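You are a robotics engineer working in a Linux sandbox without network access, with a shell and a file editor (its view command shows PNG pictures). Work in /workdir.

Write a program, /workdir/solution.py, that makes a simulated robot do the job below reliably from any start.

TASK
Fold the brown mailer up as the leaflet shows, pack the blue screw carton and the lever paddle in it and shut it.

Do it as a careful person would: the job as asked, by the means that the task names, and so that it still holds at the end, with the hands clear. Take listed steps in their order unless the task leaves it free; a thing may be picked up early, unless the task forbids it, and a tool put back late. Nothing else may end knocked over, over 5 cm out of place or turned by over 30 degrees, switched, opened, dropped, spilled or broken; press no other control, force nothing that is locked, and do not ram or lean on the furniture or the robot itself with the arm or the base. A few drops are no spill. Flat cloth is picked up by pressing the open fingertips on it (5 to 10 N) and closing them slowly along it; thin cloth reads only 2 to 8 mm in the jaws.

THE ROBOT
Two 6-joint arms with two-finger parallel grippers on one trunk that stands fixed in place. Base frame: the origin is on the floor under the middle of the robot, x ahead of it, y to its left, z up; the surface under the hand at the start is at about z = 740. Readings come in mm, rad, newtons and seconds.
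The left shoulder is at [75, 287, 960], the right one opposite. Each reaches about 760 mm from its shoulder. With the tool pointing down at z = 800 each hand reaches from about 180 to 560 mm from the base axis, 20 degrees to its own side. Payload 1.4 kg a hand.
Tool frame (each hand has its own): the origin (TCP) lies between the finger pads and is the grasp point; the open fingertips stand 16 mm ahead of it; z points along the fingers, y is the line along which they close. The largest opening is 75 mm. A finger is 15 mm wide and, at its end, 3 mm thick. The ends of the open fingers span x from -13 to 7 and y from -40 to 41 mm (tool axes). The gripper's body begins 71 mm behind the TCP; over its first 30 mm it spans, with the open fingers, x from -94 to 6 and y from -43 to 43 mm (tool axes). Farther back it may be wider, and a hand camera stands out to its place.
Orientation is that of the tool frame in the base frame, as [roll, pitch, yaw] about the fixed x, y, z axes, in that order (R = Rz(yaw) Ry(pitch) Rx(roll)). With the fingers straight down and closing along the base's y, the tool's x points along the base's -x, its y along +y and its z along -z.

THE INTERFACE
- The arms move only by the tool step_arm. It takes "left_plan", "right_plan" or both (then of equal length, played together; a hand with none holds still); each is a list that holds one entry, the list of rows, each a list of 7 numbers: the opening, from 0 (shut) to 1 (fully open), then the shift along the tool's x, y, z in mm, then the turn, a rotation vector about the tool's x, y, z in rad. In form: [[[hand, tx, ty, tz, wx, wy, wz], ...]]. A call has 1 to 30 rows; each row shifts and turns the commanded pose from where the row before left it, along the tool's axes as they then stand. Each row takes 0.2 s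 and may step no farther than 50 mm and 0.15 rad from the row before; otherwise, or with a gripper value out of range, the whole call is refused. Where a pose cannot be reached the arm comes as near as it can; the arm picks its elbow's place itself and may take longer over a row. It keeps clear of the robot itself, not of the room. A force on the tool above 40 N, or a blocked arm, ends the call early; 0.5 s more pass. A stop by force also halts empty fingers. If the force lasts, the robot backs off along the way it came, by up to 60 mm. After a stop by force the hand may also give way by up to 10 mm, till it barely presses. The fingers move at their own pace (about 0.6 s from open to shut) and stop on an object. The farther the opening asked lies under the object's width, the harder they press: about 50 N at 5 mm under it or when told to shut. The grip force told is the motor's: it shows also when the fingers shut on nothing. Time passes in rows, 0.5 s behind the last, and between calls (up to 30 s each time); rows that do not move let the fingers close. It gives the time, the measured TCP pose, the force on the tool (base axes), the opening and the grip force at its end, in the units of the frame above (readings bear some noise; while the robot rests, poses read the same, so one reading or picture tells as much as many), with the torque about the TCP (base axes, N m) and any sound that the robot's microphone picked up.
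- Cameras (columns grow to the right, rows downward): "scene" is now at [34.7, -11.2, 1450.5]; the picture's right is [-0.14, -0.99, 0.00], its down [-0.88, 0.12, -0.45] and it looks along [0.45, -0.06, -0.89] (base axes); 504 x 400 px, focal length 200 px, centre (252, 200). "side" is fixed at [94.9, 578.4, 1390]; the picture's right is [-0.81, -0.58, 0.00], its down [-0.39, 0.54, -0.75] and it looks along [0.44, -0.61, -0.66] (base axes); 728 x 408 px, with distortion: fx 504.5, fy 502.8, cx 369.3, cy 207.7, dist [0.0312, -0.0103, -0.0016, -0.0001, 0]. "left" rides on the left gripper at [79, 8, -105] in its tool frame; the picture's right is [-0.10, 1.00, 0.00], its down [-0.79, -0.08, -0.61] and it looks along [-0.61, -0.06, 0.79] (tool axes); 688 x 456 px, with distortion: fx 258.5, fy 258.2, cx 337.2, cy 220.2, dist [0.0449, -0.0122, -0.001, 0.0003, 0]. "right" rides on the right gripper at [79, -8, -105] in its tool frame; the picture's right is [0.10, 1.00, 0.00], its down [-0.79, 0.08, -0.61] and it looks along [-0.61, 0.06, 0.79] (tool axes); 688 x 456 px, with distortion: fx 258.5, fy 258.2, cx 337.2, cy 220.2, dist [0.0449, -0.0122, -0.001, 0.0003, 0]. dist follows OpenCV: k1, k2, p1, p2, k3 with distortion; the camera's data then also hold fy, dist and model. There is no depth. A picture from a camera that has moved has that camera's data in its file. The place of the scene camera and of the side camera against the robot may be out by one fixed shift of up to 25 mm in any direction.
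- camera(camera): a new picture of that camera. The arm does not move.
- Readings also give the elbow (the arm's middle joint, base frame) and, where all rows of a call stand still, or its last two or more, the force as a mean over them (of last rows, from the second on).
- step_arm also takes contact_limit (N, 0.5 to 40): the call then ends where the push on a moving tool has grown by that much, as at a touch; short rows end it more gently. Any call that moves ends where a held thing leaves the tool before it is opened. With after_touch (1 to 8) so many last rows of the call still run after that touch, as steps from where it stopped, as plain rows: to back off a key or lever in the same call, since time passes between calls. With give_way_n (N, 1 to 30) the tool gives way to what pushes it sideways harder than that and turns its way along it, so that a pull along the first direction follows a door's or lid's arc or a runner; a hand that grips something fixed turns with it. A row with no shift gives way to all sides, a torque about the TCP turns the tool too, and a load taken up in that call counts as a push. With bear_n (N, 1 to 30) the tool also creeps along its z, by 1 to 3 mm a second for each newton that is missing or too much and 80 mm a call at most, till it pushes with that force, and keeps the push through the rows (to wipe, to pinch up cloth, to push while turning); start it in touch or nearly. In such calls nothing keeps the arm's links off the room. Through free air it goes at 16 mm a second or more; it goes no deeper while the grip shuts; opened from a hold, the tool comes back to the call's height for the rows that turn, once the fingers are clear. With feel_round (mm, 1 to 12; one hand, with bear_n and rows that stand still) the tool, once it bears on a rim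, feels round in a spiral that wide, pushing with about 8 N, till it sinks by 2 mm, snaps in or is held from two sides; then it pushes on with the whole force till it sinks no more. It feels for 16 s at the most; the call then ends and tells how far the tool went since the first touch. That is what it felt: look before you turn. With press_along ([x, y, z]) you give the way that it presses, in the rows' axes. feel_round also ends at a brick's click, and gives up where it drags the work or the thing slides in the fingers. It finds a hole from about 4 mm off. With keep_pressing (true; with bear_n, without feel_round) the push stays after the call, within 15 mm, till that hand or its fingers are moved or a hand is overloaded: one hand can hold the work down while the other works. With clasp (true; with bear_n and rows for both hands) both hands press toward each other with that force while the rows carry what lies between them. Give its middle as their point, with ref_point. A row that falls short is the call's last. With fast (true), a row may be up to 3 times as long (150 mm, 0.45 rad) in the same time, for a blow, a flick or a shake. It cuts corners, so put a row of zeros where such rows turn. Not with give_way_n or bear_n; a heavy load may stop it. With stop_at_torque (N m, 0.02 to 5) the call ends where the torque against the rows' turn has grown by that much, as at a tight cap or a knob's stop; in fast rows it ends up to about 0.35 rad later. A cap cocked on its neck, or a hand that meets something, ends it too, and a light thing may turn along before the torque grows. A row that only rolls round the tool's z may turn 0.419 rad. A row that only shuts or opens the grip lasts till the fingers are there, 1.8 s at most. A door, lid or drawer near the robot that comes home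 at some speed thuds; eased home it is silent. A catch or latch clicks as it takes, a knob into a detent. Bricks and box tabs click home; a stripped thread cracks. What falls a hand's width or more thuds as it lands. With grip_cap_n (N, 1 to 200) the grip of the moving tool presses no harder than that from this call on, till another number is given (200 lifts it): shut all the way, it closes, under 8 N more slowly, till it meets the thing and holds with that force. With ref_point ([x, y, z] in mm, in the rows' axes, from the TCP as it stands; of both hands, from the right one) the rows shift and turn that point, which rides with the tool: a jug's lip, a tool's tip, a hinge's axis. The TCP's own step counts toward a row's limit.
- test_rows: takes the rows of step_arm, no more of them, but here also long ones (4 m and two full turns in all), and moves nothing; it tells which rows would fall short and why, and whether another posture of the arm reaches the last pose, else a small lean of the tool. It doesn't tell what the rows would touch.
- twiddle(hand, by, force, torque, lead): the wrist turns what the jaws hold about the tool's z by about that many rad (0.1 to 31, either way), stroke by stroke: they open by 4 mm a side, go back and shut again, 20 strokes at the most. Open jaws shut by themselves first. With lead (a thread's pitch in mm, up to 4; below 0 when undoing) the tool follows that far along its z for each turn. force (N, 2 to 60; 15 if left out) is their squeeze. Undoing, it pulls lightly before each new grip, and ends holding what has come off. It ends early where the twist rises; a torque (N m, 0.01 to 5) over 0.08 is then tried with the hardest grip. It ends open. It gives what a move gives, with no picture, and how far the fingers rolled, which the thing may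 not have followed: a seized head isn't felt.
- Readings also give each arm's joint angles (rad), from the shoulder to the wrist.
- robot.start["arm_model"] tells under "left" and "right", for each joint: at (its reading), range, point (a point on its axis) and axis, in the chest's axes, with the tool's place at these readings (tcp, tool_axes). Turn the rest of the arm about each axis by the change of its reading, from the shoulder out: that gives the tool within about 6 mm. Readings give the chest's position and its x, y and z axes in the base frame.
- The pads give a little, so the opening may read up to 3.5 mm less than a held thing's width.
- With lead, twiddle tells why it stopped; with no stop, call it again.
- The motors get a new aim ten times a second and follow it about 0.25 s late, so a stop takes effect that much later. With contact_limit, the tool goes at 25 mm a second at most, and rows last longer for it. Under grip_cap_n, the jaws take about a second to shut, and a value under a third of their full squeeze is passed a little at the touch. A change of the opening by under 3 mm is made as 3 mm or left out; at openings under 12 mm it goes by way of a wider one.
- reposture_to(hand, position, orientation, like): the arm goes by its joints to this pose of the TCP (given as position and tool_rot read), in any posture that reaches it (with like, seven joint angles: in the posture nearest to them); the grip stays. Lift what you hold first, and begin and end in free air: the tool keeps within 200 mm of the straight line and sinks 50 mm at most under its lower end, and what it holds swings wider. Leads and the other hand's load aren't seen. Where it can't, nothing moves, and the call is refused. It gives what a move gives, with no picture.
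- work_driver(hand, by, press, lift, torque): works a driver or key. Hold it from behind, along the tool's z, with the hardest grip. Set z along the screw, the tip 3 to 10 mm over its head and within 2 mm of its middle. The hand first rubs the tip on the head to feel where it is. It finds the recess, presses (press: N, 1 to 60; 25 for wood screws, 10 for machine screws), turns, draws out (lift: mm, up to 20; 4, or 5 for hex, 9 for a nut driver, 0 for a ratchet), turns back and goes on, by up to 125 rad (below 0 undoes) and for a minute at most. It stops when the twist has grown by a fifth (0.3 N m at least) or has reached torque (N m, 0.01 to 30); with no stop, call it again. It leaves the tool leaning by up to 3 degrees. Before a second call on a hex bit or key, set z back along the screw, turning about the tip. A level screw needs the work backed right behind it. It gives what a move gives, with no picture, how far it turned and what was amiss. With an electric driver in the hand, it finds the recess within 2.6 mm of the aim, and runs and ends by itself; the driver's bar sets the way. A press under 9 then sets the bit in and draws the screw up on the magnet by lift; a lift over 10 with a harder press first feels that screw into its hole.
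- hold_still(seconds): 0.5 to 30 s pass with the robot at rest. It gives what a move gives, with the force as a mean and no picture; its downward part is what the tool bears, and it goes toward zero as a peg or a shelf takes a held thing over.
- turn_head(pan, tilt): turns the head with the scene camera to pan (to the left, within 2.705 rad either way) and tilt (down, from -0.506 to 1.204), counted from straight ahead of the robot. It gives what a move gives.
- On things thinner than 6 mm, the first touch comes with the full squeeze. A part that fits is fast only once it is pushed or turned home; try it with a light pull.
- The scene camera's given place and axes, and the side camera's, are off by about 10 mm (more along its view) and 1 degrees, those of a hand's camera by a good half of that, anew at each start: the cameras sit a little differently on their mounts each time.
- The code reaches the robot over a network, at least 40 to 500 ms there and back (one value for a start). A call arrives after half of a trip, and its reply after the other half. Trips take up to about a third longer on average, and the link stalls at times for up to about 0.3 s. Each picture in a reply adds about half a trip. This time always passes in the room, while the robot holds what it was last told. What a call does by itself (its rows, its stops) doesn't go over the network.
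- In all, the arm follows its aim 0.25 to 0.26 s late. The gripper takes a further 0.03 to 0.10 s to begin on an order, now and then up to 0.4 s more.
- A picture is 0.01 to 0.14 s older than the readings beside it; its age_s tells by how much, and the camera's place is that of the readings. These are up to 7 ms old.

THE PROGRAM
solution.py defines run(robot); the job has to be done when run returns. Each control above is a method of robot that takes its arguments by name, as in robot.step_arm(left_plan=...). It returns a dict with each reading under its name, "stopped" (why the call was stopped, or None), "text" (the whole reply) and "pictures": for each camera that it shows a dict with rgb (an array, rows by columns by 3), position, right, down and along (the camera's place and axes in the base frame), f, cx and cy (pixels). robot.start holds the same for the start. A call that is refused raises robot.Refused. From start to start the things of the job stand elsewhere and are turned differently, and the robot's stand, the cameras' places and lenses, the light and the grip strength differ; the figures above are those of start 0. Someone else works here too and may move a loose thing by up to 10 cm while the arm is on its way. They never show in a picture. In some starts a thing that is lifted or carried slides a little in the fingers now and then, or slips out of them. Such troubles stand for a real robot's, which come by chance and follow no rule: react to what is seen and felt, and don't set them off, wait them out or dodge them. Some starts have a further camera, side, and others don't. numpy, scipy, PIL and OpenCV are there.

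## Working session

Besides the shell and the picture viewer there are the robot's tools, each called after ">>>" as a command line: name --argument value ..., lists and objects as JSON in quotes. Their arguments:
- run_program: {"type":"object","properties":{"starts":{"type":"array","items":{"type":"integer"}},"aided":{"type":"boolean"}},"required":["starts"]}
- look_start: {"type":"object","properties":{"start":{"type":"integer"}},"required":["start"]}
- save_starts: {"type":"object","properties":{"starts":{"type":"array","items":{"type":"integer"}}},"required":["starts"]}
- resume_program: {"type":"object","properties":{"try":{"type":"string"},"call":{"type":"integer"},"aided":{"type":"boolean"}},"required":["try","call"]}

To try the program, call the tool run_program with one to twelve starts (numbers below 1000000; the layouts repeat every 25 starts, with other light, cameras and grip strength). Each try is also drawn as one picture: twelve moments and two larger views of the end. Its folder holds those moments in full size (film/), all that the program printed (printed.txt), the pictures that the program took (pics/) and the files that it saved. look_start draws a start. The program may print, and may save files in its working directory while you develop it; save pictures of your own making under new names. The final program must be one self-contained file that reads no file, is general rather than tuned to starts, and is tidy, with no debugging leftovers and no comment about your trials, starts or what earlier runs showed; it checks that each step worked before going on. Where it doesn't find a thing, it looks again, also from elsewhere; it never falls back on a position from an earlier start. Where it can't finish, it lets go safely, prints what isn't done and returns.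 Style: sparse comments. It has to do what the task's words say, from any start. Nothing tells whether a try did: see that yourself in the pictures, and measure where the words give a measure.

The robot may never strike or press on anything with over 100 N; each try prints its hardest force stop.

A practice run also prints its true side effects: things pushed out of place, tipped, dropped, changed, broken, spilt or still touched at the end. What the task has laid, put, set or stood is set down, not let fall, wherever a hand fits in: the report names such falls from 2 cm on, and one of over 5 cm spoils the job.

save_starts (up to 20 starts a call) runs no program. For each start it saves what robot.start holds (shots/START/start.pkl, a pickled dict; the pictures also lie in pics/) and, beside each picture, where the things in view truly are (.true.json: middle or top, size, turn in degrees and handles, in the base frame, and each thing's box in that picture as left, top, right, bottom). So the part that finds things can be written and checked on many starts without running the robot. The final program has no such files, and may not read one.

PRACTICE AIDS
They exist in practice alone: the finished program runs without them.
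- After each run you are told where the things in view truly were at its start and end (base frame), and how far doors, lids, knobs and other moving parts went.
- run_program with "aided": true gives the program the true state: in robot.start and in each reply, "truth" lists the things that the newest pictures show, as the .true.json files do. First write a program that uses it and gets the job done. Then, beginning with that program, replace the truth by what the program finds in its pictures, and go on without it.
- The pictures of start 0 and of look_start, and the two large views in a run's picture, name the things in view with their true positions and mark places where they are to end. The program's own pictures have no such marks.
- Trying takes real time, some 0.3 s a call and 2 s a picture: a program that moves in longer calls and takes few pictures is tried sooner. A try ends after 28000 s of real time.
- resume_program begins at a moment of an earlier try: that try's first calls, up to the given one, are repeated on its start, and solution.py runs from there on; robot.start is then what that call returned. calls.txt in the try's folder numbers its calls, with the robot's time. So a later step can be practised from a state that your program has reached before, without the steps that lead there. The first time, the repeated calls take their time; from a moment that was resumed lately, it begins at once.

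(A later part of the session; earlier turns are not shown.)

```bash
cd /workdir; cat dev/p5_job.py | sed -n 470,870p
```

```text
# ---------------------------------------------------------------- the two items

class Packer(Sides):
    taken = None
    berth = 18  # mm of extra room between a grasping hand and the robot's platform

    def grasp_pose(self, arm, item, place, choices):
        """How this hand takes the item across its width, or None; a choice is a skew, a pitch and a roll."""
        for skew, pitch, roll in choices:
            for flip in sorted((0, 180), key=lambda a: abs(wrap(yaw_of(place) + a - arm.bearing(place[:3, 3])))):
                toward = np.sign(wrap(arm.bearing(place[:3, 3]) - yaw_of(place) - flip))
                T = place @ pose([item.hold, 0, 5 + 0.3 * roll], facing(flip + toward * skew, pitch, toward * roll))
                if arm.reaches(T, self.berth) and arm.reaches(raised(T, 25), self.berth):
                    return T

    def pick(self, item, place, choices):
        """Looks again from just above the item and takes it; gives the hand and its pose in the item's frame."""
        arm = self.arm_at(np.sign(place[1, 3]))
        for _ in range(4):
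            T = self.grasp_pose(arm, item, place, choices)
            if T is None:
                raise Failed(f"the {item.name} is out of reach")
            in_view = T @ pose([-110 * max(0, T[2, 0]), 0, 0])
            self.travel({arm: arm.above(in_view, 80)}, grips={arm: [1]}, grip_cap_n=200)
            before, (x, y) = place, place[:2, 3]
            place = search_item(self.look(arm), item, (x - 110, x + 110), (y - 110, y + 110))
            if place is None:
                self.phantoms.append(before)
                raise Failed(f"the {item.name} is no longer where it was")
            if gap(before, place)[0] < 14:
                break
        T = self.grasp_pose(arm, item, place, choices)
        if T is None:
            raise Failed(f"the {item.name} is out of reach")
        try:
            self.move({arm: raised(T, 24)}, step=18, exact=2.5)
            self.move({arm: T}, step=8, free=False)
        except Stopped as stop:
            self.berth += 10 * stop.short
            raise
        self.pinch(arm, item.squeeze, item.name, 12, item.width + 12)
        self.taken = arm, T
        return arm, inv(place) @ arm.tip()

    def carry(self, arm, poses):
        if arm.goal[2, 3] < TABLE + 20:
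            self.move({arm: raised(arm.goal, 18)}, step=9, free=False, carrying=True)
        self.travel({arm: poses}, carrying=True)

    def put(self, arm, T, over):
        """Carries the held item low through the poses in over, sets it down at T and lets go."""
        self.carry(arm, over)
        self.move({arm: raised(T, 25)}, step=18, free=False, exact=3, carrying=True)
        self.follow({arm: [raised(T, h) for h in (17, 10, 5, 2, 0)]}, rest=2)
        dbg('set', arm, None)
        self.taken = None
        self.let_go(arm, min(1, (arm.opening + 14) / 75), 95)

    def put_back(self):
        """Returns an item that is still in the jaws to where it was taken from."""
        if self.taken:
            (arm, T), self.taken = self.taken, None
            self.jaws({arm: 0})
            if arm.opening > 12:
                clear = [arm.above(arm.goal, 95), arm.above(T, 95)] if gap(arm.goal, self.box)[0] < 170 else []
                self.put(arm, T, clear + [raised(T, 28)])

    def swept(self):
        """Points of the table that the mailer or the hands will pass over while it is folded."""
        turned, square = self.turned(self.lid_side()), self.square()
        body = EDGE_POINTS[EDGE_POINTS[:, 1] < 130]
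        shares = np.linspace(0, 1, 10)
        return np.concatenate([apply(between(self.box, turned, t), EDGE_POINTS[::3]) for t in shares]
                              + [apply(between(turned, square, t), body[::3]) for t in shares]
                              + [square[:3, 3] + np.mgrid[-70:81:15, -300:301:15, 0:1].reshape(3, -1).T])

    def clear_away(self, item):
        """Moves an item that lies in the way, or is awkward to reach, to the side."""
        place, swept = self.find_item(item), self.swept()
        side = np.sign(place[1, 3])

        def room(P):
            return np.linalg.norm(swept - P[:3, 3], axis=1).min()

        def handy(P, least):
            return room(P) > least and abs(P[1, 3]) > 300 and self.grasp_pose(self.arm_at(side), item, P, PLAIN) is not None

        if handy(place, 55):
            return True
        spots = [flat(x, side * y, 0) for x in np.arange(max(330, self.edge + 70), self.edge + 400, 20)
                 for y in np.arange(min(460, self.sides[side] - 65), 250, -20)]
        spot = next(P for P in sorted(spots, key=lambda P: (-min(room(P), 75), np.hypot(P[0, 3] - 400, abs(P[1, 3]) - 460))) if handy(P, 0))
        arm, grip = self.pick(item, place, PLAIN + SLANTED)
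        goals = [spot @ pose(R=about(UP, a)) @ grip for a in range(0, 360, 15)]
        goal = min(filter(arm.reaches, goals), key=lambda G: abs(yaw_of(G @ inv(pose(R=facing())))))
        self.put(arm, goal, [raised(goal, 28)])
        return handy(self.find_item(item), 50)

    def pack(self, item):
        least = self.empty.setdefault(item.name, self.filled()) + 260
        if self.filled() < least:
            place = self.find_item(item)
            if gap(place, self.box)[0] < 70:
                return True
            if self.grasp_pose(self.arm_at(np.sign(place[1, 3])), item, place, PLAIN) is None:
                self.clear_away(item)
                place = self.find_item(item)
            arm, grip = self.pick(item, place, PLAIN)
            slot = min((pose([item.slot, 13, CARD], about(UP, a)) @ grip for a in (90, -90)),
                       key=lambda G: gap(self.box @ G, self.at(0, 0, 0))[1])

            def beside(distance, height):
                return self.box @ pose([-arm.side * distance, -10, height], slot[:3, :3])

            # The hand turns well away from the standing lid.
            outward = max(0, 330 - arm.side * (arm.goal[1, 3] - self.box[1, 3]))
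            self.carry(arm, [arm.near(pose([0, arm.side * outward, 18]) @ arm.goal), beside(320, 28)])
            self.observe()
            self.put(arm, self.box @ slot, [beside(200, 28), beside(200, 90), raised(self.box @ slot, 85)])
            self.park(arm)
            self.observe()
        return self.filled() > least

    def filled(self):
        """How much of the mailer's floor is covered by something other than card (mm²)."""
        x, y = self.box[:2, 3]
        view = TopView(self.scene(), TABLE + 18, (x - 100, x + 100), (y - 100, y + 100), 2)
        inside = np.all(np.abs(apply(inv(self.box), view.points)[..., :2]) < (76, 48), -1)
        area = 4 * (inside & (view.tone < -0.25)).sum()
        note('filled', area)
        return area


PLAIN = [(0, pitch, roll) for pitch in (30, 20) for roll in (0, 6, 12)]
SLANTED = [(0, 8, 12), (15, 32, 12), (0, 42, 12), (15, 42, 15), (30, 42, 15), (0, 0, 0), (0, -14, 0), (0, -25, 0), (0, -34, 0), (20, -30, 0)]


# ---------------------------------------------------------------- the lid

class Job(Packer):
    def wing_fork(self, arm, along, pitch):
        s = -arm.side
        return Fork(arm, self.hinge(("wing", s), s * along), s, pitch)

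    def take_lid(self, arm):
        """Pinches the lid and its flat wing from the side, which stands the lid upright."""
        self.angles["lid"] = 0
        fork = self.wing_fork(arm, -28, -20)
        self.travel({arm: arm.near(fork(76, 16, -90, 75, along=10))}, grips={arm: [1]}, grip_cap_n=200)
        self.move({arm: fork(-17, 16, -90, 75)}, step=18, exact=2.5)
        dbg('astride', arm, fork.frame)
        widths = (66, 57, 48, 39, 30, 21, 12)
        self.follow({arm: [fork(-17, min(16, w / 2), -90, w) for w in widths]}, grips={arm: [w / 75 for w in widths]}, rest=0)
        self.pinch(arm, 30, "lid")
        self.slide(arm, self.square())
        arm.grasp = inv(self.lid()) @ arm.tip()

    def lid(self, angle=None):
        return self.box @ folded(self.angles if angle is None else {"back": 90, "lid": angle})["lid"]

    def swing_lid(self, arms, angle, weight=8):
        """Turns the lid to this angle by the hands that hold it."""
        steps = np.linspace(self.angles["lid"], angle, 3 + int(abs(angle - self.angles["lid"]) / 6))[1:]
        self.follow({arm: [self.lid(a) @ arm.grasp for a in steps] for arm in arms}, push={arm: down(weight) for arm in arms}, rest=2)
        self.angles = {**self.angles, "lid": angle}
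        dbg('swung', arms[0], None)

    def fold_flap(self, arm, crease, start, end, stiffness, wing=None):
        """One finger pushes a flap of the lid round its crease, while the other passes behind the lid."""
        def station(angle, radius, width=56, push=1.0):
            c, s = np.cos(np.radians(angle)), np.sin(np.radians(angle))
            force = push * np.clip(20 + angle, 0, 29 + 0.4 * angle) * stiffness / radius
            return radius * c, radius * s, np.interp(angle, (0, 100), (-78, -90)), width, crease.pitch, 0, -s * force, c * force

        angle, radius, push = start - 26, 47, 1.0
        first = station(angle, radius, push=0)
        outside = crease(first[0] + 34, *first[1:4])
        self.travel({arm: [arm.near(outside @ pose([0, 0, -30])), outside]}, grips={arm: [56 / 75]}, grip_cap_n=200)
        self.move({arm: crease(*first[:4])}, step=18, exact=2.5)
        for _ in range(9):
            goal = min(angle + 34, end)
            self.trace([crease], [station(angle, radius, push=push), station(goal, np.interp(goal, (0, 120), (46, 36)), push=push)], step=9)
            if wing:  # the mailer twists under the push
                self.angles[wing], local = goal, inv(self.box) @ crease.frame
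                self.observe({wing: 15})
                crease.frame = self.box @ local
            u, _, z = apply(inv(crease.frame), arm.tip()[:3, 3]) + [0, 0, 28]
            before, angle, radius = angle, np.degrees(np.arctan2(z, u)), np.hypot(u, z)
            dbg(f'arc {angle:.0f} {radius:.0f} {push:.1f}', arm, crease.frame)
            push += 0.4 * (angle < before + 16)
            if goal == end and angle > end - 12:
                return station(angle, radius)
        raise Failed("a flap of the lid does not fold")

    def fold_tuck(self, arm):
        crease = Fork(arm, self.hinge("tuck", -25), 1, 20)
        self.fold_flap(arm, crease, 22, 118, 2.5)
        self.leave_flap(arm, crease, 56)

    def fold_wing(self, arm, along):
        """Folds this hand's wing well in and keeps it between the jaws, against the lid."""
        crease = self.wing_fork(arm, along, -17)
        self.flatten_wings([crease], self.fold_flap(arm, crease, 0, 118, 1.7, ("wing", -arm.side)))

    def flatten_wings(self, forks, *stations):
        self.trace(forks, [*stations, (-21, 28, -90, 31, -17, 0, -1.5, -1), (-24, 16, -90, 18, -17, 0, -1, 0),
                           (-24, 7, -90, 9, -17, 0, 0, 0)], step=8)
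        for fork in forks:
            self.pinch(fork.arm, 22, "folded wing", 3.3, 12)
            fork.arm.grasp = inv(self.lid()) @ fork.arm.goal
            self.angles["wing", -fork.arm.side] = 172

    def leave_wing(self, arm, width=30):
        self.leave_flap(arm, self.wing_fork(arm, 0, -17), width)
        self.angles["wing", -arm.side] = WING_REST

    def take_wings(self):
        """Takes the lid again by both folded wings at once, so that the two pushes cancel."""
        self.angles.update({("wing", 1): WING_REST, ("wing", -1): WING_REST})
        self.observe({"lid": 15, "tuck": 10})
        forks, start = [self.wing_fork(arm, 4, -17) for arm in self.arms], (50, 27, -90, 50, -17, 0, 0, 0)
        self.travel({fork.arm: [fork.arm.near(fork(u, *start[1:6])) for u in (90, 50)] for fork in forks},
                    grips={arm: [50 / 75] for arm in self.arms}, grip_cap_n=200)
        dbg('beside', self.left, forks[0].frame)
        self.flatten_wings(forks, start, (0, 27, -90, 50, -17, 0, -1, 0), (-14, 28, -90, 44, -17, 0, -2.5, -0.5))
        self.bear(self.left, 8)
        self.leave_wing(self.right)
        self.park(self.right)

    def ridge(self, arm, elevation):
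        return Fork(arm, self.lid(90 - elevation) @ CREASES["tuck"][0] @ pose([0, -30, 0]), 1, 15)

    def far_place(self):
        """As far off as the right hand reaches over the lid: nearer, the left wrist could not follow the lid down."""
        over = inv(self.box) @ self.ridge(self.right, 47)(*RIDGE[0][:6])
        near_enough = (x for x in range(475, 440, -3) if self.right.solve(flat(x + 3, -6, -88) @ over, self.right.links())[1] < 5)
        return flat(next(near_enough, 440), 0, -93)

    def shut_lid(self, arm, holder):
        """Leads the tuck flap in behind the front wall and presses the lid home."""
        crease = self.ridge(arm, 47)
        T = crease(*RIDGE[0][:6])
        self.travel({arm: [arm.near(arm.goal @ pose([0, 0, -30])), arm.eased(self.slant([150, 0, 200], 70, 45, 90)), arm.near(T @ pose([0, 0, -35]))]},
                    grips={arm: [RIDGE[0][3] / 75]}, grip_cap_n=200)
        self.move({arm: T}, step=15, exact=2)
        dbg('astride', arm, crease.frame)
        self.trace([crease], RIDGE[:3], step=8)
        dbg('ridge', arm, crease.frame)
        self.trace([crease], RIDGE[2:], step=8, rest=2)
        dbg('ridge', arm, crease.frame)
        elevations = [e for e in range(44, 24, -3) if holder.reaches(self.lid(90 - e) @ holder.grasp)] or [47]
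        forks = [self.ridge(arm, e) for e in elevations]
        self.follow({arm: [fork(*RIDGE[-1][:6]) for fork in forks], holder: [self.lid(90 - e) @ holder.grasp for e in elevations]},
                    push={arm: [-4 * fork.frame[:3, 0] - 1.5 * UP for fork in forks], holder: -4 * UP})
        self.angles["lid"] = 90 - elevations[-1]
        dbg(f'lowered {elevations[-1]}', holder, None)
        self.leave_wing(holder, 17)
        self.travel({holder: [holder.near(holder.goal @ pose([0, 0, -30])), self.parked(holder)]})
        dbg('holder gone', arm, None)
        self.follow({arm: [self.ridge(arm, e)(*RIDGE[-1][:6]) for e in range(elevations[-1] - 2, 17, -3)]}, push={arm: down(2.5)})
        dbg('entered', arm, None)
        T = arm.tip()
        finger = np.array([0, np.sign(T[:3, 1] @ self.box[:3, 1]), 0])
        spot, upright = apply(T, finger * arm.opening / 2), self.at(0, 0, 0, 90, 15, -6)

        def on_finger(rows):
            path, pushes = [], []
            for place, width, share, weight in rows:
                R = between(T, upright, share)[:3, :3]
                force = -weight * (UP + 0.3 * (place[2] > TABLE + 72) * self.box[:3, 1])
                path.append(pose(place - R @ finger * width / 2, R))
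                pushes.append(np.r_[force, np.cross(R @ finger * width / 2, force)])
            self.follow({arm: path}, push={arm: pushes}, grips={arm: [row[1] / 75 for row in rows]})
            dbg(f'on finger {np.round(apply(inv(self.box), apply(arm.tip(), finger * arm.opening / 2)))} {np.round(apply(inv(self.box), place))}', arm, None)

        on_finger([(spot, w, share, 3.5) for w, share in ((38, 0.12), (41, 0.27), (44, 0.42), (47, 0.56))])
        on_finger([(spot, w, share, 3.5) for w, share in ((52, 0.7), (58, 0.85), (64, 1), (70, 1))])
        home = spot - 4 * self.box[:3, 1] + (TABLE + 70 - spot[2]) * UP
        on_finger([(spot + (home - spot) * t, 70, 1, 5 + 3 * t) for t in (0.25, 0.5, 0.75, 1)])
        for force in (10, 18):
            T = raised(arm.tip(), -2)
            self.follow({arm: [T]}, push={arm: np.r_[-force * UP, np.cross(T[:3, :3] @ finger * 35, -force * UP)]}, rest=2)
            dbg('press', arm, None)
        self.release(arm, 70)

    def leave_flap(self, arm, fork, width=30):
        arm.press, arm.grasp = 0, None
        T = arm.tip()
        self.follow({arm: [T] * 3}, grips={arm: [arm.grip, width / 75]}, grip_cap_n=200)
        self.follow({arm: [pose(T[:3, 3] + d * fork.frame[:3, 0], T[:3, :3]) for d in (6, 14, 24, 36, 50, 70)]})
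        dbg('left', arm, fork.frame)

    def fold_lid_flaps(self):
        """Leaves the lid half shut in the left hand, with tuck flap and wings folded."""
        left, right = self.arms
        again = self.angles.get(("wing", -1), 0) > 100
        if again:
            self.take_wings()
        else:
            self.take_lid(left)
        self.swing_lid([left], 25)
        left.press = 10
        self.observe()
        self.fold_tuck(right)
        self.move({right: right.eased(self.slant([170, 20, 200], 80, 45, 90))})
        self.angles["tuck"] = 65
        if not again:
            self.swing_lid([left], -4)
            self.bear(left, 14)
            self.observe()
            self.fold_wing(right, -18)
            self.bear(right, 14)
            self.leave_flap(left, self.wing_fork(left, -28, -20))
            self.observe()
            self.fold_wing(left, 4)
            self.leave_wing(right)
        self.slide(left, self.far_place())
        self.observe()
        self.swing_lid([left], 43, 6)
        self.observe()
        return True

    def lid_angle(self):
        """Measures the lid from the side, where a gap shows best."""
        arm = self.right
        self.travel({arm: [arm.above(arm.goal, 200), arm.eased(self.at(300, -30, 160, 70, 30))]}, grips={arm: [1]})
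        self.observe({"lid": 12, "tuck": 10}, [arm])
        return self.angles["lid"]

    def close(self):
        arm = self.right
        if self.angles["lid"] < 72:
            if self.left.opening > 12:
                self.fold_lid_flaps()
            self.shut_lid(arm, self.left)
            self.angles.update({"lid": 88, "tuck": 88})
        else:
            self.hold(arm, self.at(0, -30, 68, 0, 15), 20)
            self.release(arm, 70)
        shut = self.lid_angle() > 85.5
        self.park()
        return shut

    def let_all_go(self):
        with suppress(Failed):
            self.put_back()
        for arm in sorted(self.arms, key=lambda arm: arm.press):
            with suppress(Failed):
                if arm.grasp is not None:  # rising would drag the lid along
                    self.leave_flap(arm, self.wing_fork(arm, 0, -17))
                self.let_go(arm, min(1, arm.opening / 75 + 0.4), 110)
        for arm in self.arms:
            with suppress(Failed):
                self.park(arm)

    def ensure(self, what, step, *arguments):
        """Does a step again until it tells that it has worked."""
        for _ in range(5):
            mark(self, what)
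            try:
                if step(*arguments):
                    return
            except Failed as error:
                note('FAILED', what, error)
                print(f"Trouble while trying to {what}: {error}")
                self.let_all_go()
                if self.eye is not None:
                    with suppress(Failed):
                        self.observe(dict.fromkeys(self.slack, 15))
        raise Failed(f"could not {what}")

    def steps(self):
        """The job in its order: what each step is called, what does it, and with what."""
        items = (CARTON, PADDLE)
        make_room = [(f"move the {item.name} aside", self.clear_away, item) for item in items] + [("move the mailer within reach", self.draw_near)]
        return [
            ("find the flat mailer", self.find_blank),
            ("calibrate the arms", self.calibrate),
            *make_room * 2,
            ("lift the front wall", self.stand_front),
            ("turn the mailer sideways", self.turn_sideways),
            ("lift the tuck flap", self.lift_tuck),
            ("raise the back wall", self.raise_back),
            ("raise the front wall", self.raise_front),
            ("turn the mailer square", self.turn_square),
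            *((f"fold the {arm.name} ears", self.fold_ears, arm) for arm in self.arms),
            ("roll the right side", self.close_right),
            ("roll the left side", self.close_left),
            *((f"pack the {item.name}", self.pack, item) for item in items),
            ("fold the wings and the tuck flap", self.fold_lid_flaps),
            ("shut the lid", self.close),
        ]


WING_REST = 103  # degrees that a wing springs back to once it has been folded flat

# The same for the front fingertip round the tuck flap's crease, with the other fingertip ending on the lid.
RIDGE = [(32, 33, -136, 60, 15, 0, 0, 0), (16, 42, -136, 64, 15, 0, -1, 0.5), (1, 42, -134, 61, 15, 0, -3, 0),
         (-12, 38, -129, 50, 15, 0, -4.5, -0.5), (-22, 31, -123, 38, 15, 0, -4.5, 0.5)]
```

```bash
cd /workdir; cat dev/p4_hands.py; sed -n 100,487p dev/p1_core.py
```

```text
# ---------------------------------------------------------------- what the hands do with card

def down(force):
    return np.array([0, 0, -float(force), 0, 0, 0])


class Fork:
    """Poses of a hand whose jaws open across a crease: u runs along the flat flap, z out of the card."""

    def __init__(self, arm, frame, way=None, pitch=0):
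        self.arm, self.frame, self.pitch = arm, frame, pitch
        self.floor = CARD / 2 + 5.5 * abs(np.sin(np.radians(pitch)))
        self.way = way or (1 if wrap(yaw_of(frame) - arm.bearing(frame[:3, 3])) < 0 else -1)
        self.force = arm.strength(self(0, 0, 0, 70), 25)

    def __call__(self, u, z, lean=0, width=0, pitch=None, along=0):
        """The inner fingertip at (u, z); lean points the fingers outward."""
        a = np.radians(lean)
        spot = [u + width / 2 * np.cos(a), self.way * along, z + width / 2 * np.sin(a)]
        return self.frame @ pose(spot, facing(90 * self.way, self.pitch if pitch is None else pitch, -self.way * lean))

    def weight(self, T, downward, inward, offset):
        """A push, in shares of the full one, that acts that far toward the inner finger."""
        force = -self.force * (downward * UP + inward * self.frame[:3, 0])
        return np.r_[force, np.cross(T[:3, 1] * self.way * offset, force)]


class Hands(Scout):
    slips = 0  # strokes in a row that have lost a flat flap

    def rise(self, arm, height=70):
        self.follow({arm: [arm.near(raised(arm.tip(), z)) for z in (0, 4, 15, 40, height)]})

    def pinch(self, arm, force, what, least=0.8, most=9):
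        """Shuts the jaws, and tells by their opening that the thing is between them."""
        self.jaws({arm: 0}, grip_cap_n=force)
        dbg('pinched ' + what, arm, None)
        if DRY[0]: arm.opening = least + 2
        if not least < arm.opening < most:
            raise Failed(f"the jaws missed the {what}")

    def hold(self, arm, T, force=30):
        """Pins the card to the table with the shut fingers."""
        self.travel({arm: raised(T, 70)}, grips={arm: [0]}, grip_cap_n=200)
        self.move({arm: raised(T, 7)}, step=18, free=False)
        self.follow({arm: [raised(T, h) for h in (4, 1, 0, 0)]}, push={arm: [down(f) for f in (0, 3, 7, 10)]})
        force = arm.strength(T, force)
        while force > 16 and not arm.clears(arm.aims([arm.tip()], [down(force)])[0], 4):  # the aim lies far beyond the table
            force -= 1
        self.bear(arm, force)

    def release(self, arm, height=60):
        arm.press = 0
        self.follow({arm: [arm.near(raised(arm.tip(), z)) for z in (0, 6, 16, min(35, height), height)]}, push={arm: [down(f) for f in (8, 0, 0, 0, 0)]})

    def unhand(self, arm, opening):
        """Stops pressing and opens the jaws."""
        arm.press = 0
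        T = arm.tip()
        self.follow({arm: [T] * 4 + [raised(T, 1)] * 2}, grips={arm: [arm.grip] * 3 + [opening]})

    def let_go(self, arm, opening=0.35, height=70):
        self.unhand(arm, opening)
        self.rise(arm, height)

    def lift(self, arm, fork, length, tops):
        """Squeezes a flat flap from crease to edge and tips it up, stroke by stroke; tells whether the last one held it."""
        u, before = max(-8, length - 70), self.box
        self.travel({arm: raised(fork(u, fork.floor, -2.3, 75), 70)}, grips={arm: [1]}, grip_cap_n=200)
        if self.observe() > 25:
            raise Failed("the mailer has been moved")
        fork.frame = self.box @ inv(before) @ fork.frame
        note('lift', fork.pitch, fork.force)
        fork = self.plant(arm, fork, u)
        for top in tops:
            self.squeeze(arm, fork, length - u - 2)
            if DRY[0]: arm.opening = 64
            before, after = arm.opening, self.stroke(arm, fork, top)
            self.slips = (self.slips + 1) * (after < before - 11 and before > 63)
            if after < 47:  # the flap stands steep between the jaws
                break
        self.rise(arm, 95)
        return after > before - 11

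    def plant(self, arm, fork, u):
        """Stands the open fingers astride a flap with the weight on the inner one, just behind the crease."""
        T = aim = fork(u, fork.floor, -2.3, 75)
        for again in (True, True, False):
            self.move({arm: raised(aim, 6)}, step=15, free=False, exact=1.5)
            self.follow({arm: [raised(aim, h) for h in (3, 0, 0)]}, push={arm: [fork.weight(T, f, 0, 0) for f in (0.05, 0.25, 0.55)]})
            for _ in range(2):
                self.follow({arm: [arm.tip()]}, push={arm: fork.weight(T, 1, 0.1, 22)})
            drift = (arm.tip() - T)[:3, 3] * [1, 1, 0]
            note('plant', arm.name, fork.frame[:3, :3].T @ (arm.tip() - T)[:3, 3])
            if not again or abs(drift @ fork.frame[:3, 0]) < 3.5:
                break
            self.release(arm, 16)
            aim = pose(-drift) @ aim
        return Fork(arm, arm.tip() @ inv(T) @ fork.frame @ pose([u, 0, 0]), fork.way, fork.pitch)

    def squeeze(self, arm, fork, width):
        """Shuts the jaws on the flap's edge; where the outer finger passes over it, tilts the hand further."""
        for lean in np.array([-2.5, -4.5, -6.5]) - 1.7 * (self.slips % 3):
            T = fork(0, fork.floor, lean, width)
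            self.follow({arm: [T]}, push={arm: fork.weight(T, 1, 0.14, 0.3 * width)}, grips={arm: [0]}, grip_cap_n=0.44 * fork.force, rest=3)
            note('squeeze', lean, arm.opening)
            if arm.opening > 40 or DRY[0]:
                return
            self.spread(arm, fork, 0, lean - 2)
        raise Failed("the jaws slip over the flap's edge")

    def spread(self, arm, fork, lean, end):
        """Opens the jaws and rolls the hand from lean to end, all on the inner fingertip."""
        widths = np.r_[np.linspace(arm.opening, 75, 2 + int((75 - arm.opening) / 20))[1:], 75]
        path = [fork(0, fork.floor, lean, w) for w in widths] + [fork(0, fork.floor, a, 75) for a in np.linspace(lean, end, 2 + int(lean / 7))[1:]]
        self.follow({arm: path}, push={arm: [fork.weight(T, 0.85, 0, 30) for T in path]}, grips={arm: widths / 75}, grip_cap_n=200)

    def stroke(self, arm, fork, top):
        """Tips a squeezed flap up by rolling the hand over the inner finger, lets go and rolls back; gives its last width."""
        width = arm.opening
        path = [fork(0, fork.floor, a, width) for a in [0, 4, 9, *np.linspace(15, top, 2 + int((top - 15) / 7))]]
        self.follow({arm: path}, push={arm: [fork.weight(T, 1, 0.16, width / 2) for T in path]}, grips={arm: [(width - 14) / 75]})
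        dbg('stroke', arm, fork.frame)
        width = arm.opening
        self.spread(arm, fork, top, -2.3)
        return width

    def sweep(self, arm, crease, stations, orient, stiffness, step=14, rest=1):
        """Pushes a flap round its crease; a station is (place along the crease, angle, radius).

        orient is the hand's orientation, or one for each station.
        """
        turns = [pose(R=R) for R in np.broadcast_to(orient, (len(stations), 3, 3))]
        path, pushes = [], []
        for a, b, A, B in zip(stations, stations[1:], turns, turns[1:]):
            length = max(abs(b[0] - a[0]), np.radians(abs(b[1] - a[1])) * b[2], abs(b[2] - a[2]))
            count = 1 + int(max(length / step, gap(A, B)[1] / 0.12))
            rub = 0.3 * np.clip((b[2] - a[2]) / 10, -1, 1)
            for t in np.arange(1, count + 1) / count:
                along, angle, radius = np.add(a, t * np.subtract(b, a))
                c, s = np.cos(np.radians(angle)), np.sin(np.radians(angle))
                path.append(pose(apply(crease, [radius * c, along, radius * s]), between(A, B, t)[:3, :3]))
                force = stiffness * np.clip(10 + angle, 0, 29 + 0.4 * angle) / radius * (b[1] > a[1])
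                pushes.append(crease[:3, :3] @ [-s + rub * c, 0, c + rub * s] * force)
        self.follow({arm: path}, push={arm: pushes}, rest=rest)

    def polar(self, arm, crease):
        x, _, z = apply(inv(crease), arm.tip()[:3, 3])
        return np.degrees(np.arctan2(z, x)) % 360, np.hypot(x, z)

    def flatten(self, arm, crease, goal=163):
        """Bears down on a wall that leans over the floor, so that it springs back no further than upright."""
        for share in (0.7, 1, 1, 1, 1):
            angle = np.radians(self.polar(arm, crease)[0])
            way = crease[:3, :3] @ [-np.sin(angle), 0, np.cos(angle)]
            self.follow({arm: [arm.tip()]}, push={arm: share * arm.strength(arm.tip(), 26) * way}, rest=2)
            dbg(f'flatten {np.round(self.polar(arm, crease))}', arm, crease)
            if self.polar(arm, crease)[0] > goal:
                break

    def trace(self, forks, stations, step=12, **options):
        """Takes the inner fingertips through stations: a fork's six numbers, then the push along u and z."""
        rows = []
        for a, b in zip(stations, stations[1:]):
            change = np.subtract(b, a)
            count = 1 + int(max(np.abs(change[:6]) / [step, step, 7, 16, 7, step]))
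            rows += [a + change * k / count for k in range(1, count + 1)]
        self.follow({fork.arm: [fork(*row[:6]) for row in rows] for fork in forks},
                    push={fork.arm: [fork.frame[:3, :3] @ [row[6], 0, row[7]] for row in rows] for fork in forks},
                    grips={fork.arm: [row[3] / 75 for row in rows] for fork in forks}, **options)


def unit(v):
    v = np.asarray(v, float)
    return v / (np.linalg.norm(v, axis=-1, keepdims=True) + 1e-9)


# ---------------------------------------------------------------- arms

class Arm:
    """One arm: its kinematics, its calibration and its joint friction."""

    SPREAD = np.array([10, 10, 8, 15, 15, 15, 20, 30, 30, 45, 35, 25, 5, 5, 8, 12, 12, 12, 2, 1.5, 1.5])
    PRIOR = np.r_[np.zeros(18), 4, 1.5, 1.5]

    def __init__(self, name, start):
        self.name, self.side = name, 1 if name == "left" else -1
        model = start["arm_model"][name]
        chest = pose(start["chest position"], np.array(start["chest axes"]).T)
        self.zero = np.array(model["at"])[JOINTS]
        self.range = np.array(model["range"])[JOINTS]
        self.points = apply(chest, np.array(model["point"])[JOINTS])
        self.axes = unit(np.array(model["axis"])[JOINTS] @ chest[:3, :3].T)
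        self.home = chest @ pose(model["tcp"], Rotation.from_matrix(np.array(model["tool_axes"]).T).as_matrix())
        self.mount = inv(self.home) @ Picture(start["pictures"][name]).place
        self.cal = self.PRIOR.copy()
        self.q, self.aim = self.zero.copy(), self.zero.copy()
        self.sent = self.home.copy()
        self.drag = {1: np.array([6, 21, 12, 19, 19, 15.0]) / 1000, -1: np.array([-6, -26, -19, -19, -19, -15.0]) / 1000}
        self.grip, self.press, self.grasp = 1.0, 0, None
        self.opening = 75.0
        self.goal = self.tip()

    def chain(self, q):
        T, axes, points = np.eye(4), [], []
        for R, p, a in zip(turn(self.axes * (q - self.zero)[:, None]), self.points, self.axes):
            axes.append(T[:3, :3] @ a)
            points.append(T[:3, :3] @ p + T[:3, 3])
            T = T @ pose(p - R @ p, R)
        return T @ self.home, np.array(axes), np.array(points)

    def jacobian(self, q, point=(0, 0, 0)):
        T, axes, points = self.chain(q)
        T = T @ pose(point)
        return T, np.vstack([np.cross(axes, T[:3, 3] - points).T, axes.T])

    def footing(self, cal):
        centre = pose([400, 0, 800])
        return centre @ nudge(cal[:6]) @ inv(centre)

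    def lag(self):
        return self.aim - self.q

    def links(self, q=None, lag=None, cal=None):
        """Joint angles of the links: the readings, less the gears' play, plus the offsets."""
        q, lag = self.q if q is None else q, self.lag() if lag is None else lag
        cal = self.cal if cal is None else cal
        return q + (cal[6:12] - np.r_[cal[18:21], 0, 0, 0] * np.tanh(lag / 0.005)) / 1000

    def tool(self, q=None, lag=None, cal=None):
        cal = self.cal if cal is None else cal
        return self.footing(cal) @ self.chain(self.links(q, lag, cal))[0]

    def tip(self):
        return self.tool() @ pose(TIP)

    def camera(self, q=None, lag=None, cal=None):
        cal = self.cal if cal is None else cal
        return self.tool(q, lag, cal) @ self.mount @ nudge(cal[12:18])

    def solve(self, T, q):
        """Link angles that put the fingertips at T, and how far they miss."""
        T = inv(self.footing(self.cal)) @ T
        limits = self.range + self.cal[6:12, None] / 1000 + [0.05, -0.05]
        limits[2, 0] = BENT_ELBOW
        weight = np.array([1, 1, 1, 200, 200, 200.0])
        for _ in range(50):
            F, J = self.jacobian(q, TIP)
            error = np.r_[T[:3, 3] - F[:3, 3], turn_of(T[:3, :3] @ F[:3, :3].T)] * weight
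            if np.linalg.norm(error) < 0.05:
                break
            J = J * weight[:, None]
            for _ in range(2):
                step = np.linalg.solve(J.T @ J + 25 * np.eye(6), J.T @ error)
                blocked = (q <= limits[:, 0]) & (step < 0) | (q >= limits[:, 1]) & (step > 0)
                if not blocked.any():
                    break
                J[:, blocked] = 0
            if np.abs(step).max() < 1e-5:
                break
            q = np.clip(q + step * min(1, 0.4 / np.abs(step).max()), limits[:, 0], limits[:, 1])
        return q, np.linalg.norm(error)

    def reaches(self, T, berth=0):
        q, miss = self.solve(T, self.links())
        return miss < 1 and self.clears(q, berth)

    def clears(self, q, berth):
        """Whether camera and wrist are clear of the robot's own platform."""
        F, axes, points = self.chain(q)
        wrist = apply(F, [-44, 0, -166])
        parts = np.array([(F @ self.mount)[:3, 3], wrist, points[3], wrist + 68 * unit(axes[4] * (axes[4] @ (points[4] - wrist)))])
        return np.all(np.linalg.norm(np.maximum(parts[:, ::2] - PLATFORM, 0), axis=1) - berth > (22, 36, 36, 36))

    def bearing(self, spot):
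        d = np.asarray(spot)[:2] - self.points[0, :2]
        return np.degrees(np.arctan2(d[1], d[0]))

    def leaning(self, spot, heading, lean=0, sway=0, room=0):
        """A pose with the fingers leant away from the shoulder, and further if the reach needs it."""
        out = about(UP, self.bearing(spot))
        for extra in range(0, 70, 3):
            T = pose(spot, out @ about([1, 0, 0], sway) @ about([0, -1, 0], lean + extra) @ out.T @ facing(heading))
            if self.reaches(T) and self.reaches(raised(T, room)):
                return T
        raise Failed(f"the {self.name} hand cannot reach {np.round(spot)}")

    def eased(self, T):
        """T, tipped away from the shoulder as far as the reach needs."""
        axis = about(UP, self.bearing(T[:3, 3])) @ [0, -1, 0]
        for extra in range(0, 70, 3):
            P = pose(T[:3, 3], about(axis, extra) @ T[:3, :3])
            if self.reaches(raised(P, 10)):
                return P
        raise Failed(f"the {self.name} hand cannot reach {np.round(T[:3, 3])}")

    def near(self, T):
        """The reachable pose that is nearest to T."""
        return self.footing(self.cal) @ self.chain(self.solve(T, self.links())[0])[0] @ pose(TIP)

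    def above(self, T, height):
        return self.eased(raised(T, TABLE + height - T[2, 3]))

    def load(self, q):
        J = self.jacobian(q, [-44, 0, -130])[1]
        return np.array([1, 0.35 + 0.65 * abs(J[2, 1]) / 380, 1, 1, 1, 1])

    def strength(self, T, most=30):
        """How hard the soft joints can press down at T before the arm counts as blocked."""
        q = self.solve(T, self.links())[0]
        J = self.jacobian(q, TIP)[1]
        give = J[:3] @ (J[2] / 1000 / STIFFNESS)
        return min(most, 100 / np.linalg.norm(give))

    def aims(self, path, pushes):
        """Motor aims along a path of fingertip poses, leading each joint by its friction."""
        q = self.links()
        extreme, way, out = q.copy(), np.zeros(6), []
        slack = np.array([1.2, 1.5, 1.5, 3, 4, 6]) / 1000
        play = np.r_[self.cal[18:21], 0, 0, 0] / 1000
        for T, push in zip(path, pushes):
            q, miss = self.solve(T, q)
            if miss > 12:
                raise Failed(f"the {self.name} hand cannot reach {np.round(T[:3, 3])}")
            moved = q - extreme
            way = np.where(np.abs(moved) > slack, np.sign(moved), way)
            extreme = np.where(moved * way > 0, q, extreme)
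            ahead, behind = self.drag[1] * self.load(q) + play, self.drag[-1] * self.load(q) - play
            lead = np.where(way > 0, ahead, np.where(way < 0, behind, np.clip(self.lag(), 0.6 * behind, 0.6 * ahead)))
            lead += self.jacobian(q, TIP)[1][:len(push)].T @ push / 1000 / STIFFNESS
            out.append(np.clip(q - self.cal[6:12] / 1000 + lead, self.range[:, 0] + 0.004, self.range[:, 1] - 0.004))
        self.way = way
        return out

    def learn(self, before):
        """Updates the friction from a move through free air."""
        lag = self.lag() / self.load(self.q)
        for j in range(6):
            way = int(self.way[j])
            if way and (self.q[j] - before[j]) * way > 0.004 and 0.3 < lag[j] / self.drag[way][j] < 2.2:
                self.drag[way][j] += 0.3 * (lag[j] - self.drag[way][j])


class Rig:
    """Both arms and the cameras."""

    def __init__(self, robot):
        self.robot = robot
        self.left, self.right = Arm("left", robot.start), Arm("right", robot.start)
        self.arms = (self.left, self.right)
        self.clicks = 0

    def arm_at(self, side):
        return self.left if side > 0 else self.right

    def take(self, reply):
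        for arm in self.arms:
            arm.q = np.array(reply[arm.name + "_joint angles"])[JOINTS]
            arm.opening = reply[arm.name + "_opening"]
        self.clicks += str(reply.get("heard")).count("click")
        return reply

    def send(self, aims, grips=None, carrying=False, **options):
        """Plays motor aims, one per row, for one or both arms."""
        grips = grips or {}
        rows, last, origin = {arm: [] for arm in aims}, {arm: arm.sent for arm in aims}, []
        for i in range(max(map(len, aims.values()))):
            new = {arm: arm.chain(q[min(i, len(q) - 1)])[0] for arm, q in aims.items()}
            parts = 1 + max(int(max(d / 49, a / 0.147)) for d, a in (gap(last[arm], new[arm]) for arm in aims))
            for arm in aims:
                if arm in grips:
                    arm.grip = np.clip(grips[arm][min(i, len(grips[arm]) - 1)], 0, 1)
                steps = [between(last[arm], new[arm], k / parts) for k in range(parts + 1)]
                for A, B in zip(steps, steps[1:]):
                    D = inv(A) @ B
                    rows[arm].append([float(v) for v in np.r_[arm.grip, D[:3, 3], turn_of(D[:3, :3])]])
            last, origin = new, origin + [i] * parts
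        for k in range(0, len(origin), 30):
            reply = self.take(self.robot.step_arm(**{arm.name + "_plan": [r[k:k + 30]] for arm, r in rows.items()}, **options))
            trouble = reply["stopped"] or next((f"{key}: {reply[key]}" for key in reply if "out of reach" in key), None)
            if not trouble:
                continue
            holders = [arm for arm in self.arms if arm.press and arm not in aims and reply["stopped"]]
            for arm in aims:
                self.anchor(arm, reply)
            self.resync(self.arms if reply["stopped"] else aims)
            for arm in holders:
                self.bear(arm, arm.press)
            row = re.search(r"rows? (\d+)", trouble)
            i = origin[min(k + int(row[1]) - 1 if row else k + 29, len(origin) - 1)]
            if "left the tool" in trouble and carrying:
                raise Failed("the hand has lost its load")
            if not ("left the tool" in trouble or any(arm.name in trouble for arm in holders)):
                raise Stopped(trouble, origin[-1] + 1 - i)
            aims, grips = ({arm: v[min(i, len(v) - 1):] for arm, v in d.items()} for d in (aims, grips))
            return self.send(aims, grips, carrying, **options)
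        for arm, q in aims.items():
            arm.sent, arm.aim = last[arm], q[-1]

    def bear(self, arm, force):
        """Presses down where the fingertips stand, and keeps that up."""
        arm.press = 0
        for share in (0.6, 1, 1):
            self.follow({arm: [arm.tip()]}, push={arm: -share * force * UP})
        arm.press = force

    def anchor(self, arm, reply):
        """Sets the arm's command to its reading, since it is not known after rows that were cut short."""
        with suppress(self.robot.Refused):
            self.robot.reposture_to(hand=arm.name, position=reply[arm.name + "_position"],
                                    orientation=reply[arm.name + "_tool_rot"], like=reply[arm.name + "_joint angles"])

    def resync(self, arms):
        for arm in arms:
            arm.aim, arm.sent = arm.q.copy(), arm.chain(arm.q)[0]
            arm.goal = arm.tip()

    def follow(self, paths, push=None, grips=None, free=False, rest=1, chances=2, **options):
        """Takes the fingertips along paths (a pose per row), pushing with the given forces, or with less after an overload."""
        aims, before, forces = {}, {}, {}
        for arm, path in paths.items():
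            force = (push or {}).get(arm, np.zeros(3))
            forces[arm] = np.broadcast_to(force, (len(path), np.shape(force)[-1]))
            aims[arm] = arm.aims(path, forces[arm])
            aims[arm] += aims[arm][-1:] * rest
            before[arm] = arm.q
        try:
            self.send(aims, grips, **options)
        except Stopped as stop:
            if stop.short and not push:
                misses = {arm: [moved(arm.goal, T) for T in path] for arm, path in paths.items()}
                onward = {arm: path[min(np.argmin(misses[arm]) + 3, len(path) - 1):] for arm, path in paths.items()}
                if max(miss[-1] for miss in misses.values()) < 20:
                    return
                if chances:
                    grips = grips and {arm: v[-1:] for arm, v in grips.items()}
                    detour = {arm: [arm.near(pose([25, 0, 10]) @ arm.goal)] * (stop.cramped and arm.name in str(stop)) for arm in paths}
                    paths = {arm: self.line(arm.goal, detour[arm] + path, 40) for arm, path in onward.items()}
                    return self.follow(paths, None, grips, False, rest, chances - 1, **options)
            if not (chances and push and len(paths) == 1):
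                raise
            i = min(len(aims[arm]) - stop.rows_left, len(path) - 1)
            ramp = self.line(arm.goal, [path[i]] * 3, 6)
            shares = np.clip(np.arange(len(ramp) + len(path) - i) - len(ramp) + 3, 0, 4)[:, None] / 5
            rows = np.r_[[i] * len(ramp), i:len(path)]
            grips = grips and {arm: [grips[arm][min(k, len(grips[arm]) - 1)] for k in rows]}
            return self.follow({arm: ramp + path[i:]}, {arm: shares * forces[arm][rows]}, grips, False, rest, chances - 1, **options)
        for arm, path in paths.items():
            arm.goal = path[-1]
            if free:
                arm.learn(before[arm])

    def line(self, start, poses, step):
        path = []
        for B in poses:
            distance, angle = gap(start, B)
            count = max(1, int(np.ceil(max(distance / step, angle / min(0.13, step / 100)))))
            path += [between(start, B, (i + 1) / count) for i in range(count)]
            start = B
        return path

    def move(self, goals, step=40, free=True, exact=0, **options):
        """Straight lines through one or more poses for each arm; exact is a tolerance in mm."""
        paths = {arm: self.line(arm.goal, T if isinstance(T, list) else [T], step) for arm, T in goals.items()}
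        self.follow(paths, free=free, **options)
        for _ in range(3 if exact else 0):
            off = {arm: [arm.goal] for arm in goals if gap(arm.tip(), arm.goal)[0] > exact}
            if not off:
                break
            self.trim(off)

    def travel(self, goals, **options):
        """Goes by the joints, rising on the way where the fingertips would dip."""
        paths = {}
        for arm, poses in goals.items():
            paths[arm], start = [], arm.goal
            a = arm.solve(start, arm.links())[0]
            for end in poses if isinstance(poses, list) else [poses]:
                b = arm.solve(end, a)[0]
                distance, angle = gap(start, end)
                count = 1 + int(max(distance / 40, angle / 0.125))
                for t in np.arange(1, count) / count:
                    T = arm.footing(arm.cal) @ arm.chain(a + (b - a) * t)[0] @ pose(TIP)
                    lifted = raised(T, max(0, min(start[2, 3], end[2, 3]) - T[2, 3]))
                    paths[arm].append(lifted if arm.solve(lifted, a + (b - a) * t)[1] < 5 else T)
                paths[arm].append(end)
                a, start = b, end
        self.follow(paths, free=True, **options)

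    def trim(self, arms):
        aims = {}
        for arm in arms:
            miss = arm.solve(arm.goal, arm.links())[0] - arm.links()
            fresh = arm.aims([arm.goal], np.zeros((1, 3)))[0]
            onward = (miss * arm.lag() > 0) & (np.abs(arm.lag()) > 0.5 * np.abs(fresh - arm.q - miss))
            aims[arm] = [np.where(onward, arm.aim + miss, fresh)] * 2
        self.send(aims)

    def jaws(self, grips, **options):
        self.send({arm: [arm.aim] * 2 for arm in grips}, {arm: [g] for arm, g in grips.items()}, **options)

    def look(self, arm=None):
        name = arm.name if arm else "scene"
        picture = Picture(self.robot.camera(camera=name)["pictures"][name])
        if arm:
            T, J = arm.jacobian(arm.q)
            now = picture.place @ inv(arm.mount)
            arm.q = arm.q + np.linalg.solve(J, np.r_[now[:3, 3] - T[:3, 3], turn_of(now[:3, :3] @ T[:3, :3].T)])
            picture.arm, picture.q, picture.lag, picture.place = arm, arm.q.copy(), arm.lag(), arm.camera()
        return picture


# ---------------------------------------------------------------- pictures

class Picture:
    arm = cache = small = None

    def __init__(self, data):
        self.rgb = np.asarray(data["rgb"])
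        self.focal = np.array([data["f"], data.get("fy", data["f"])])
        self.centre = np.array([data["cx"], data["cy"]])
        self.dist = np.array(data.get("dist", [0] * 5), float)
        axes = Rotation.from_matrix(np.array([data["right"], data["down"], data["along"]]).T).as_matrix()
        self.place = pose(data["position"], axes)

    def project(self, P, place=None):
        T = self.place if place is None else place
        c = (np.asarray(P, float) - T[:3, 3]) @ T[:3, :3]
        x, y = (c[..., i] / np.maximum(c[..., 2], 1e-2) for i in (0, 1))
        k1, k2, p1, p2, _ = self.dist
        r = np.minimum(x * x + y * y, 3.2)
        k = 1 + k1 * r + k2 * r * r
        xy = np.stack([x * k + 2 * p1 * x * y + p2 * (r + 2 * x * x), y * k + p1 * (r + 2 * y * y) + 2 * p2 * x * y], -1)
        return self.centre + self.focal * xy

    def sample(self, image, uv, outside=np.nan):
        uv = np.clip(uv, -1e4, 1e4).astype(np.float32)
        return cv2.remap(image, uv[..., 0], uv[..., 1], cv2.INTER_LINEAR, borderValue=(outside,) * 3)

    def channels(self):
        """Brightness, red over blue, and that ratio relative to the card's, as told from the table's."""
        if self.cache is None:
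            rgb = cv2.GaussianBlur(self.rgb.astype(np.float32), (0, 0), 0.7)
            light, red = rgb.mean(2) + 8, rgb[..., 0] - rgb[..., 2]
            warmth = np.where(light > 70, red / light, np.nan)
            table = self.sample(warmth, self.project(np.mgrid[340:660:8, -560:560:8, TABLE:TABLE + 1].T[0]))
            table = table[table < 0.05]
            self.cache = light, red, red / light - 0.64 - (np.percentile(table, 35) if table.size > 50 else -0.2)
        return self.cache

    def kinds(self):
        """A small map of the picture, 1 on card and -1 on the table, and its scale."""
        if self.small is None:
            light, _, tone = self.channels()
            kinds = ((tone > -0.22) & (light > 30)) - 1.0 * ((tone < -0.55) & (light > 60))
            zoom = 0.5 if self.arm else 1
            self.small = cv2.resize(kinds, None, fx=zoom, fy=zoom, interpolation=cv2.INTER_AREA), zoom
        return self.small
```

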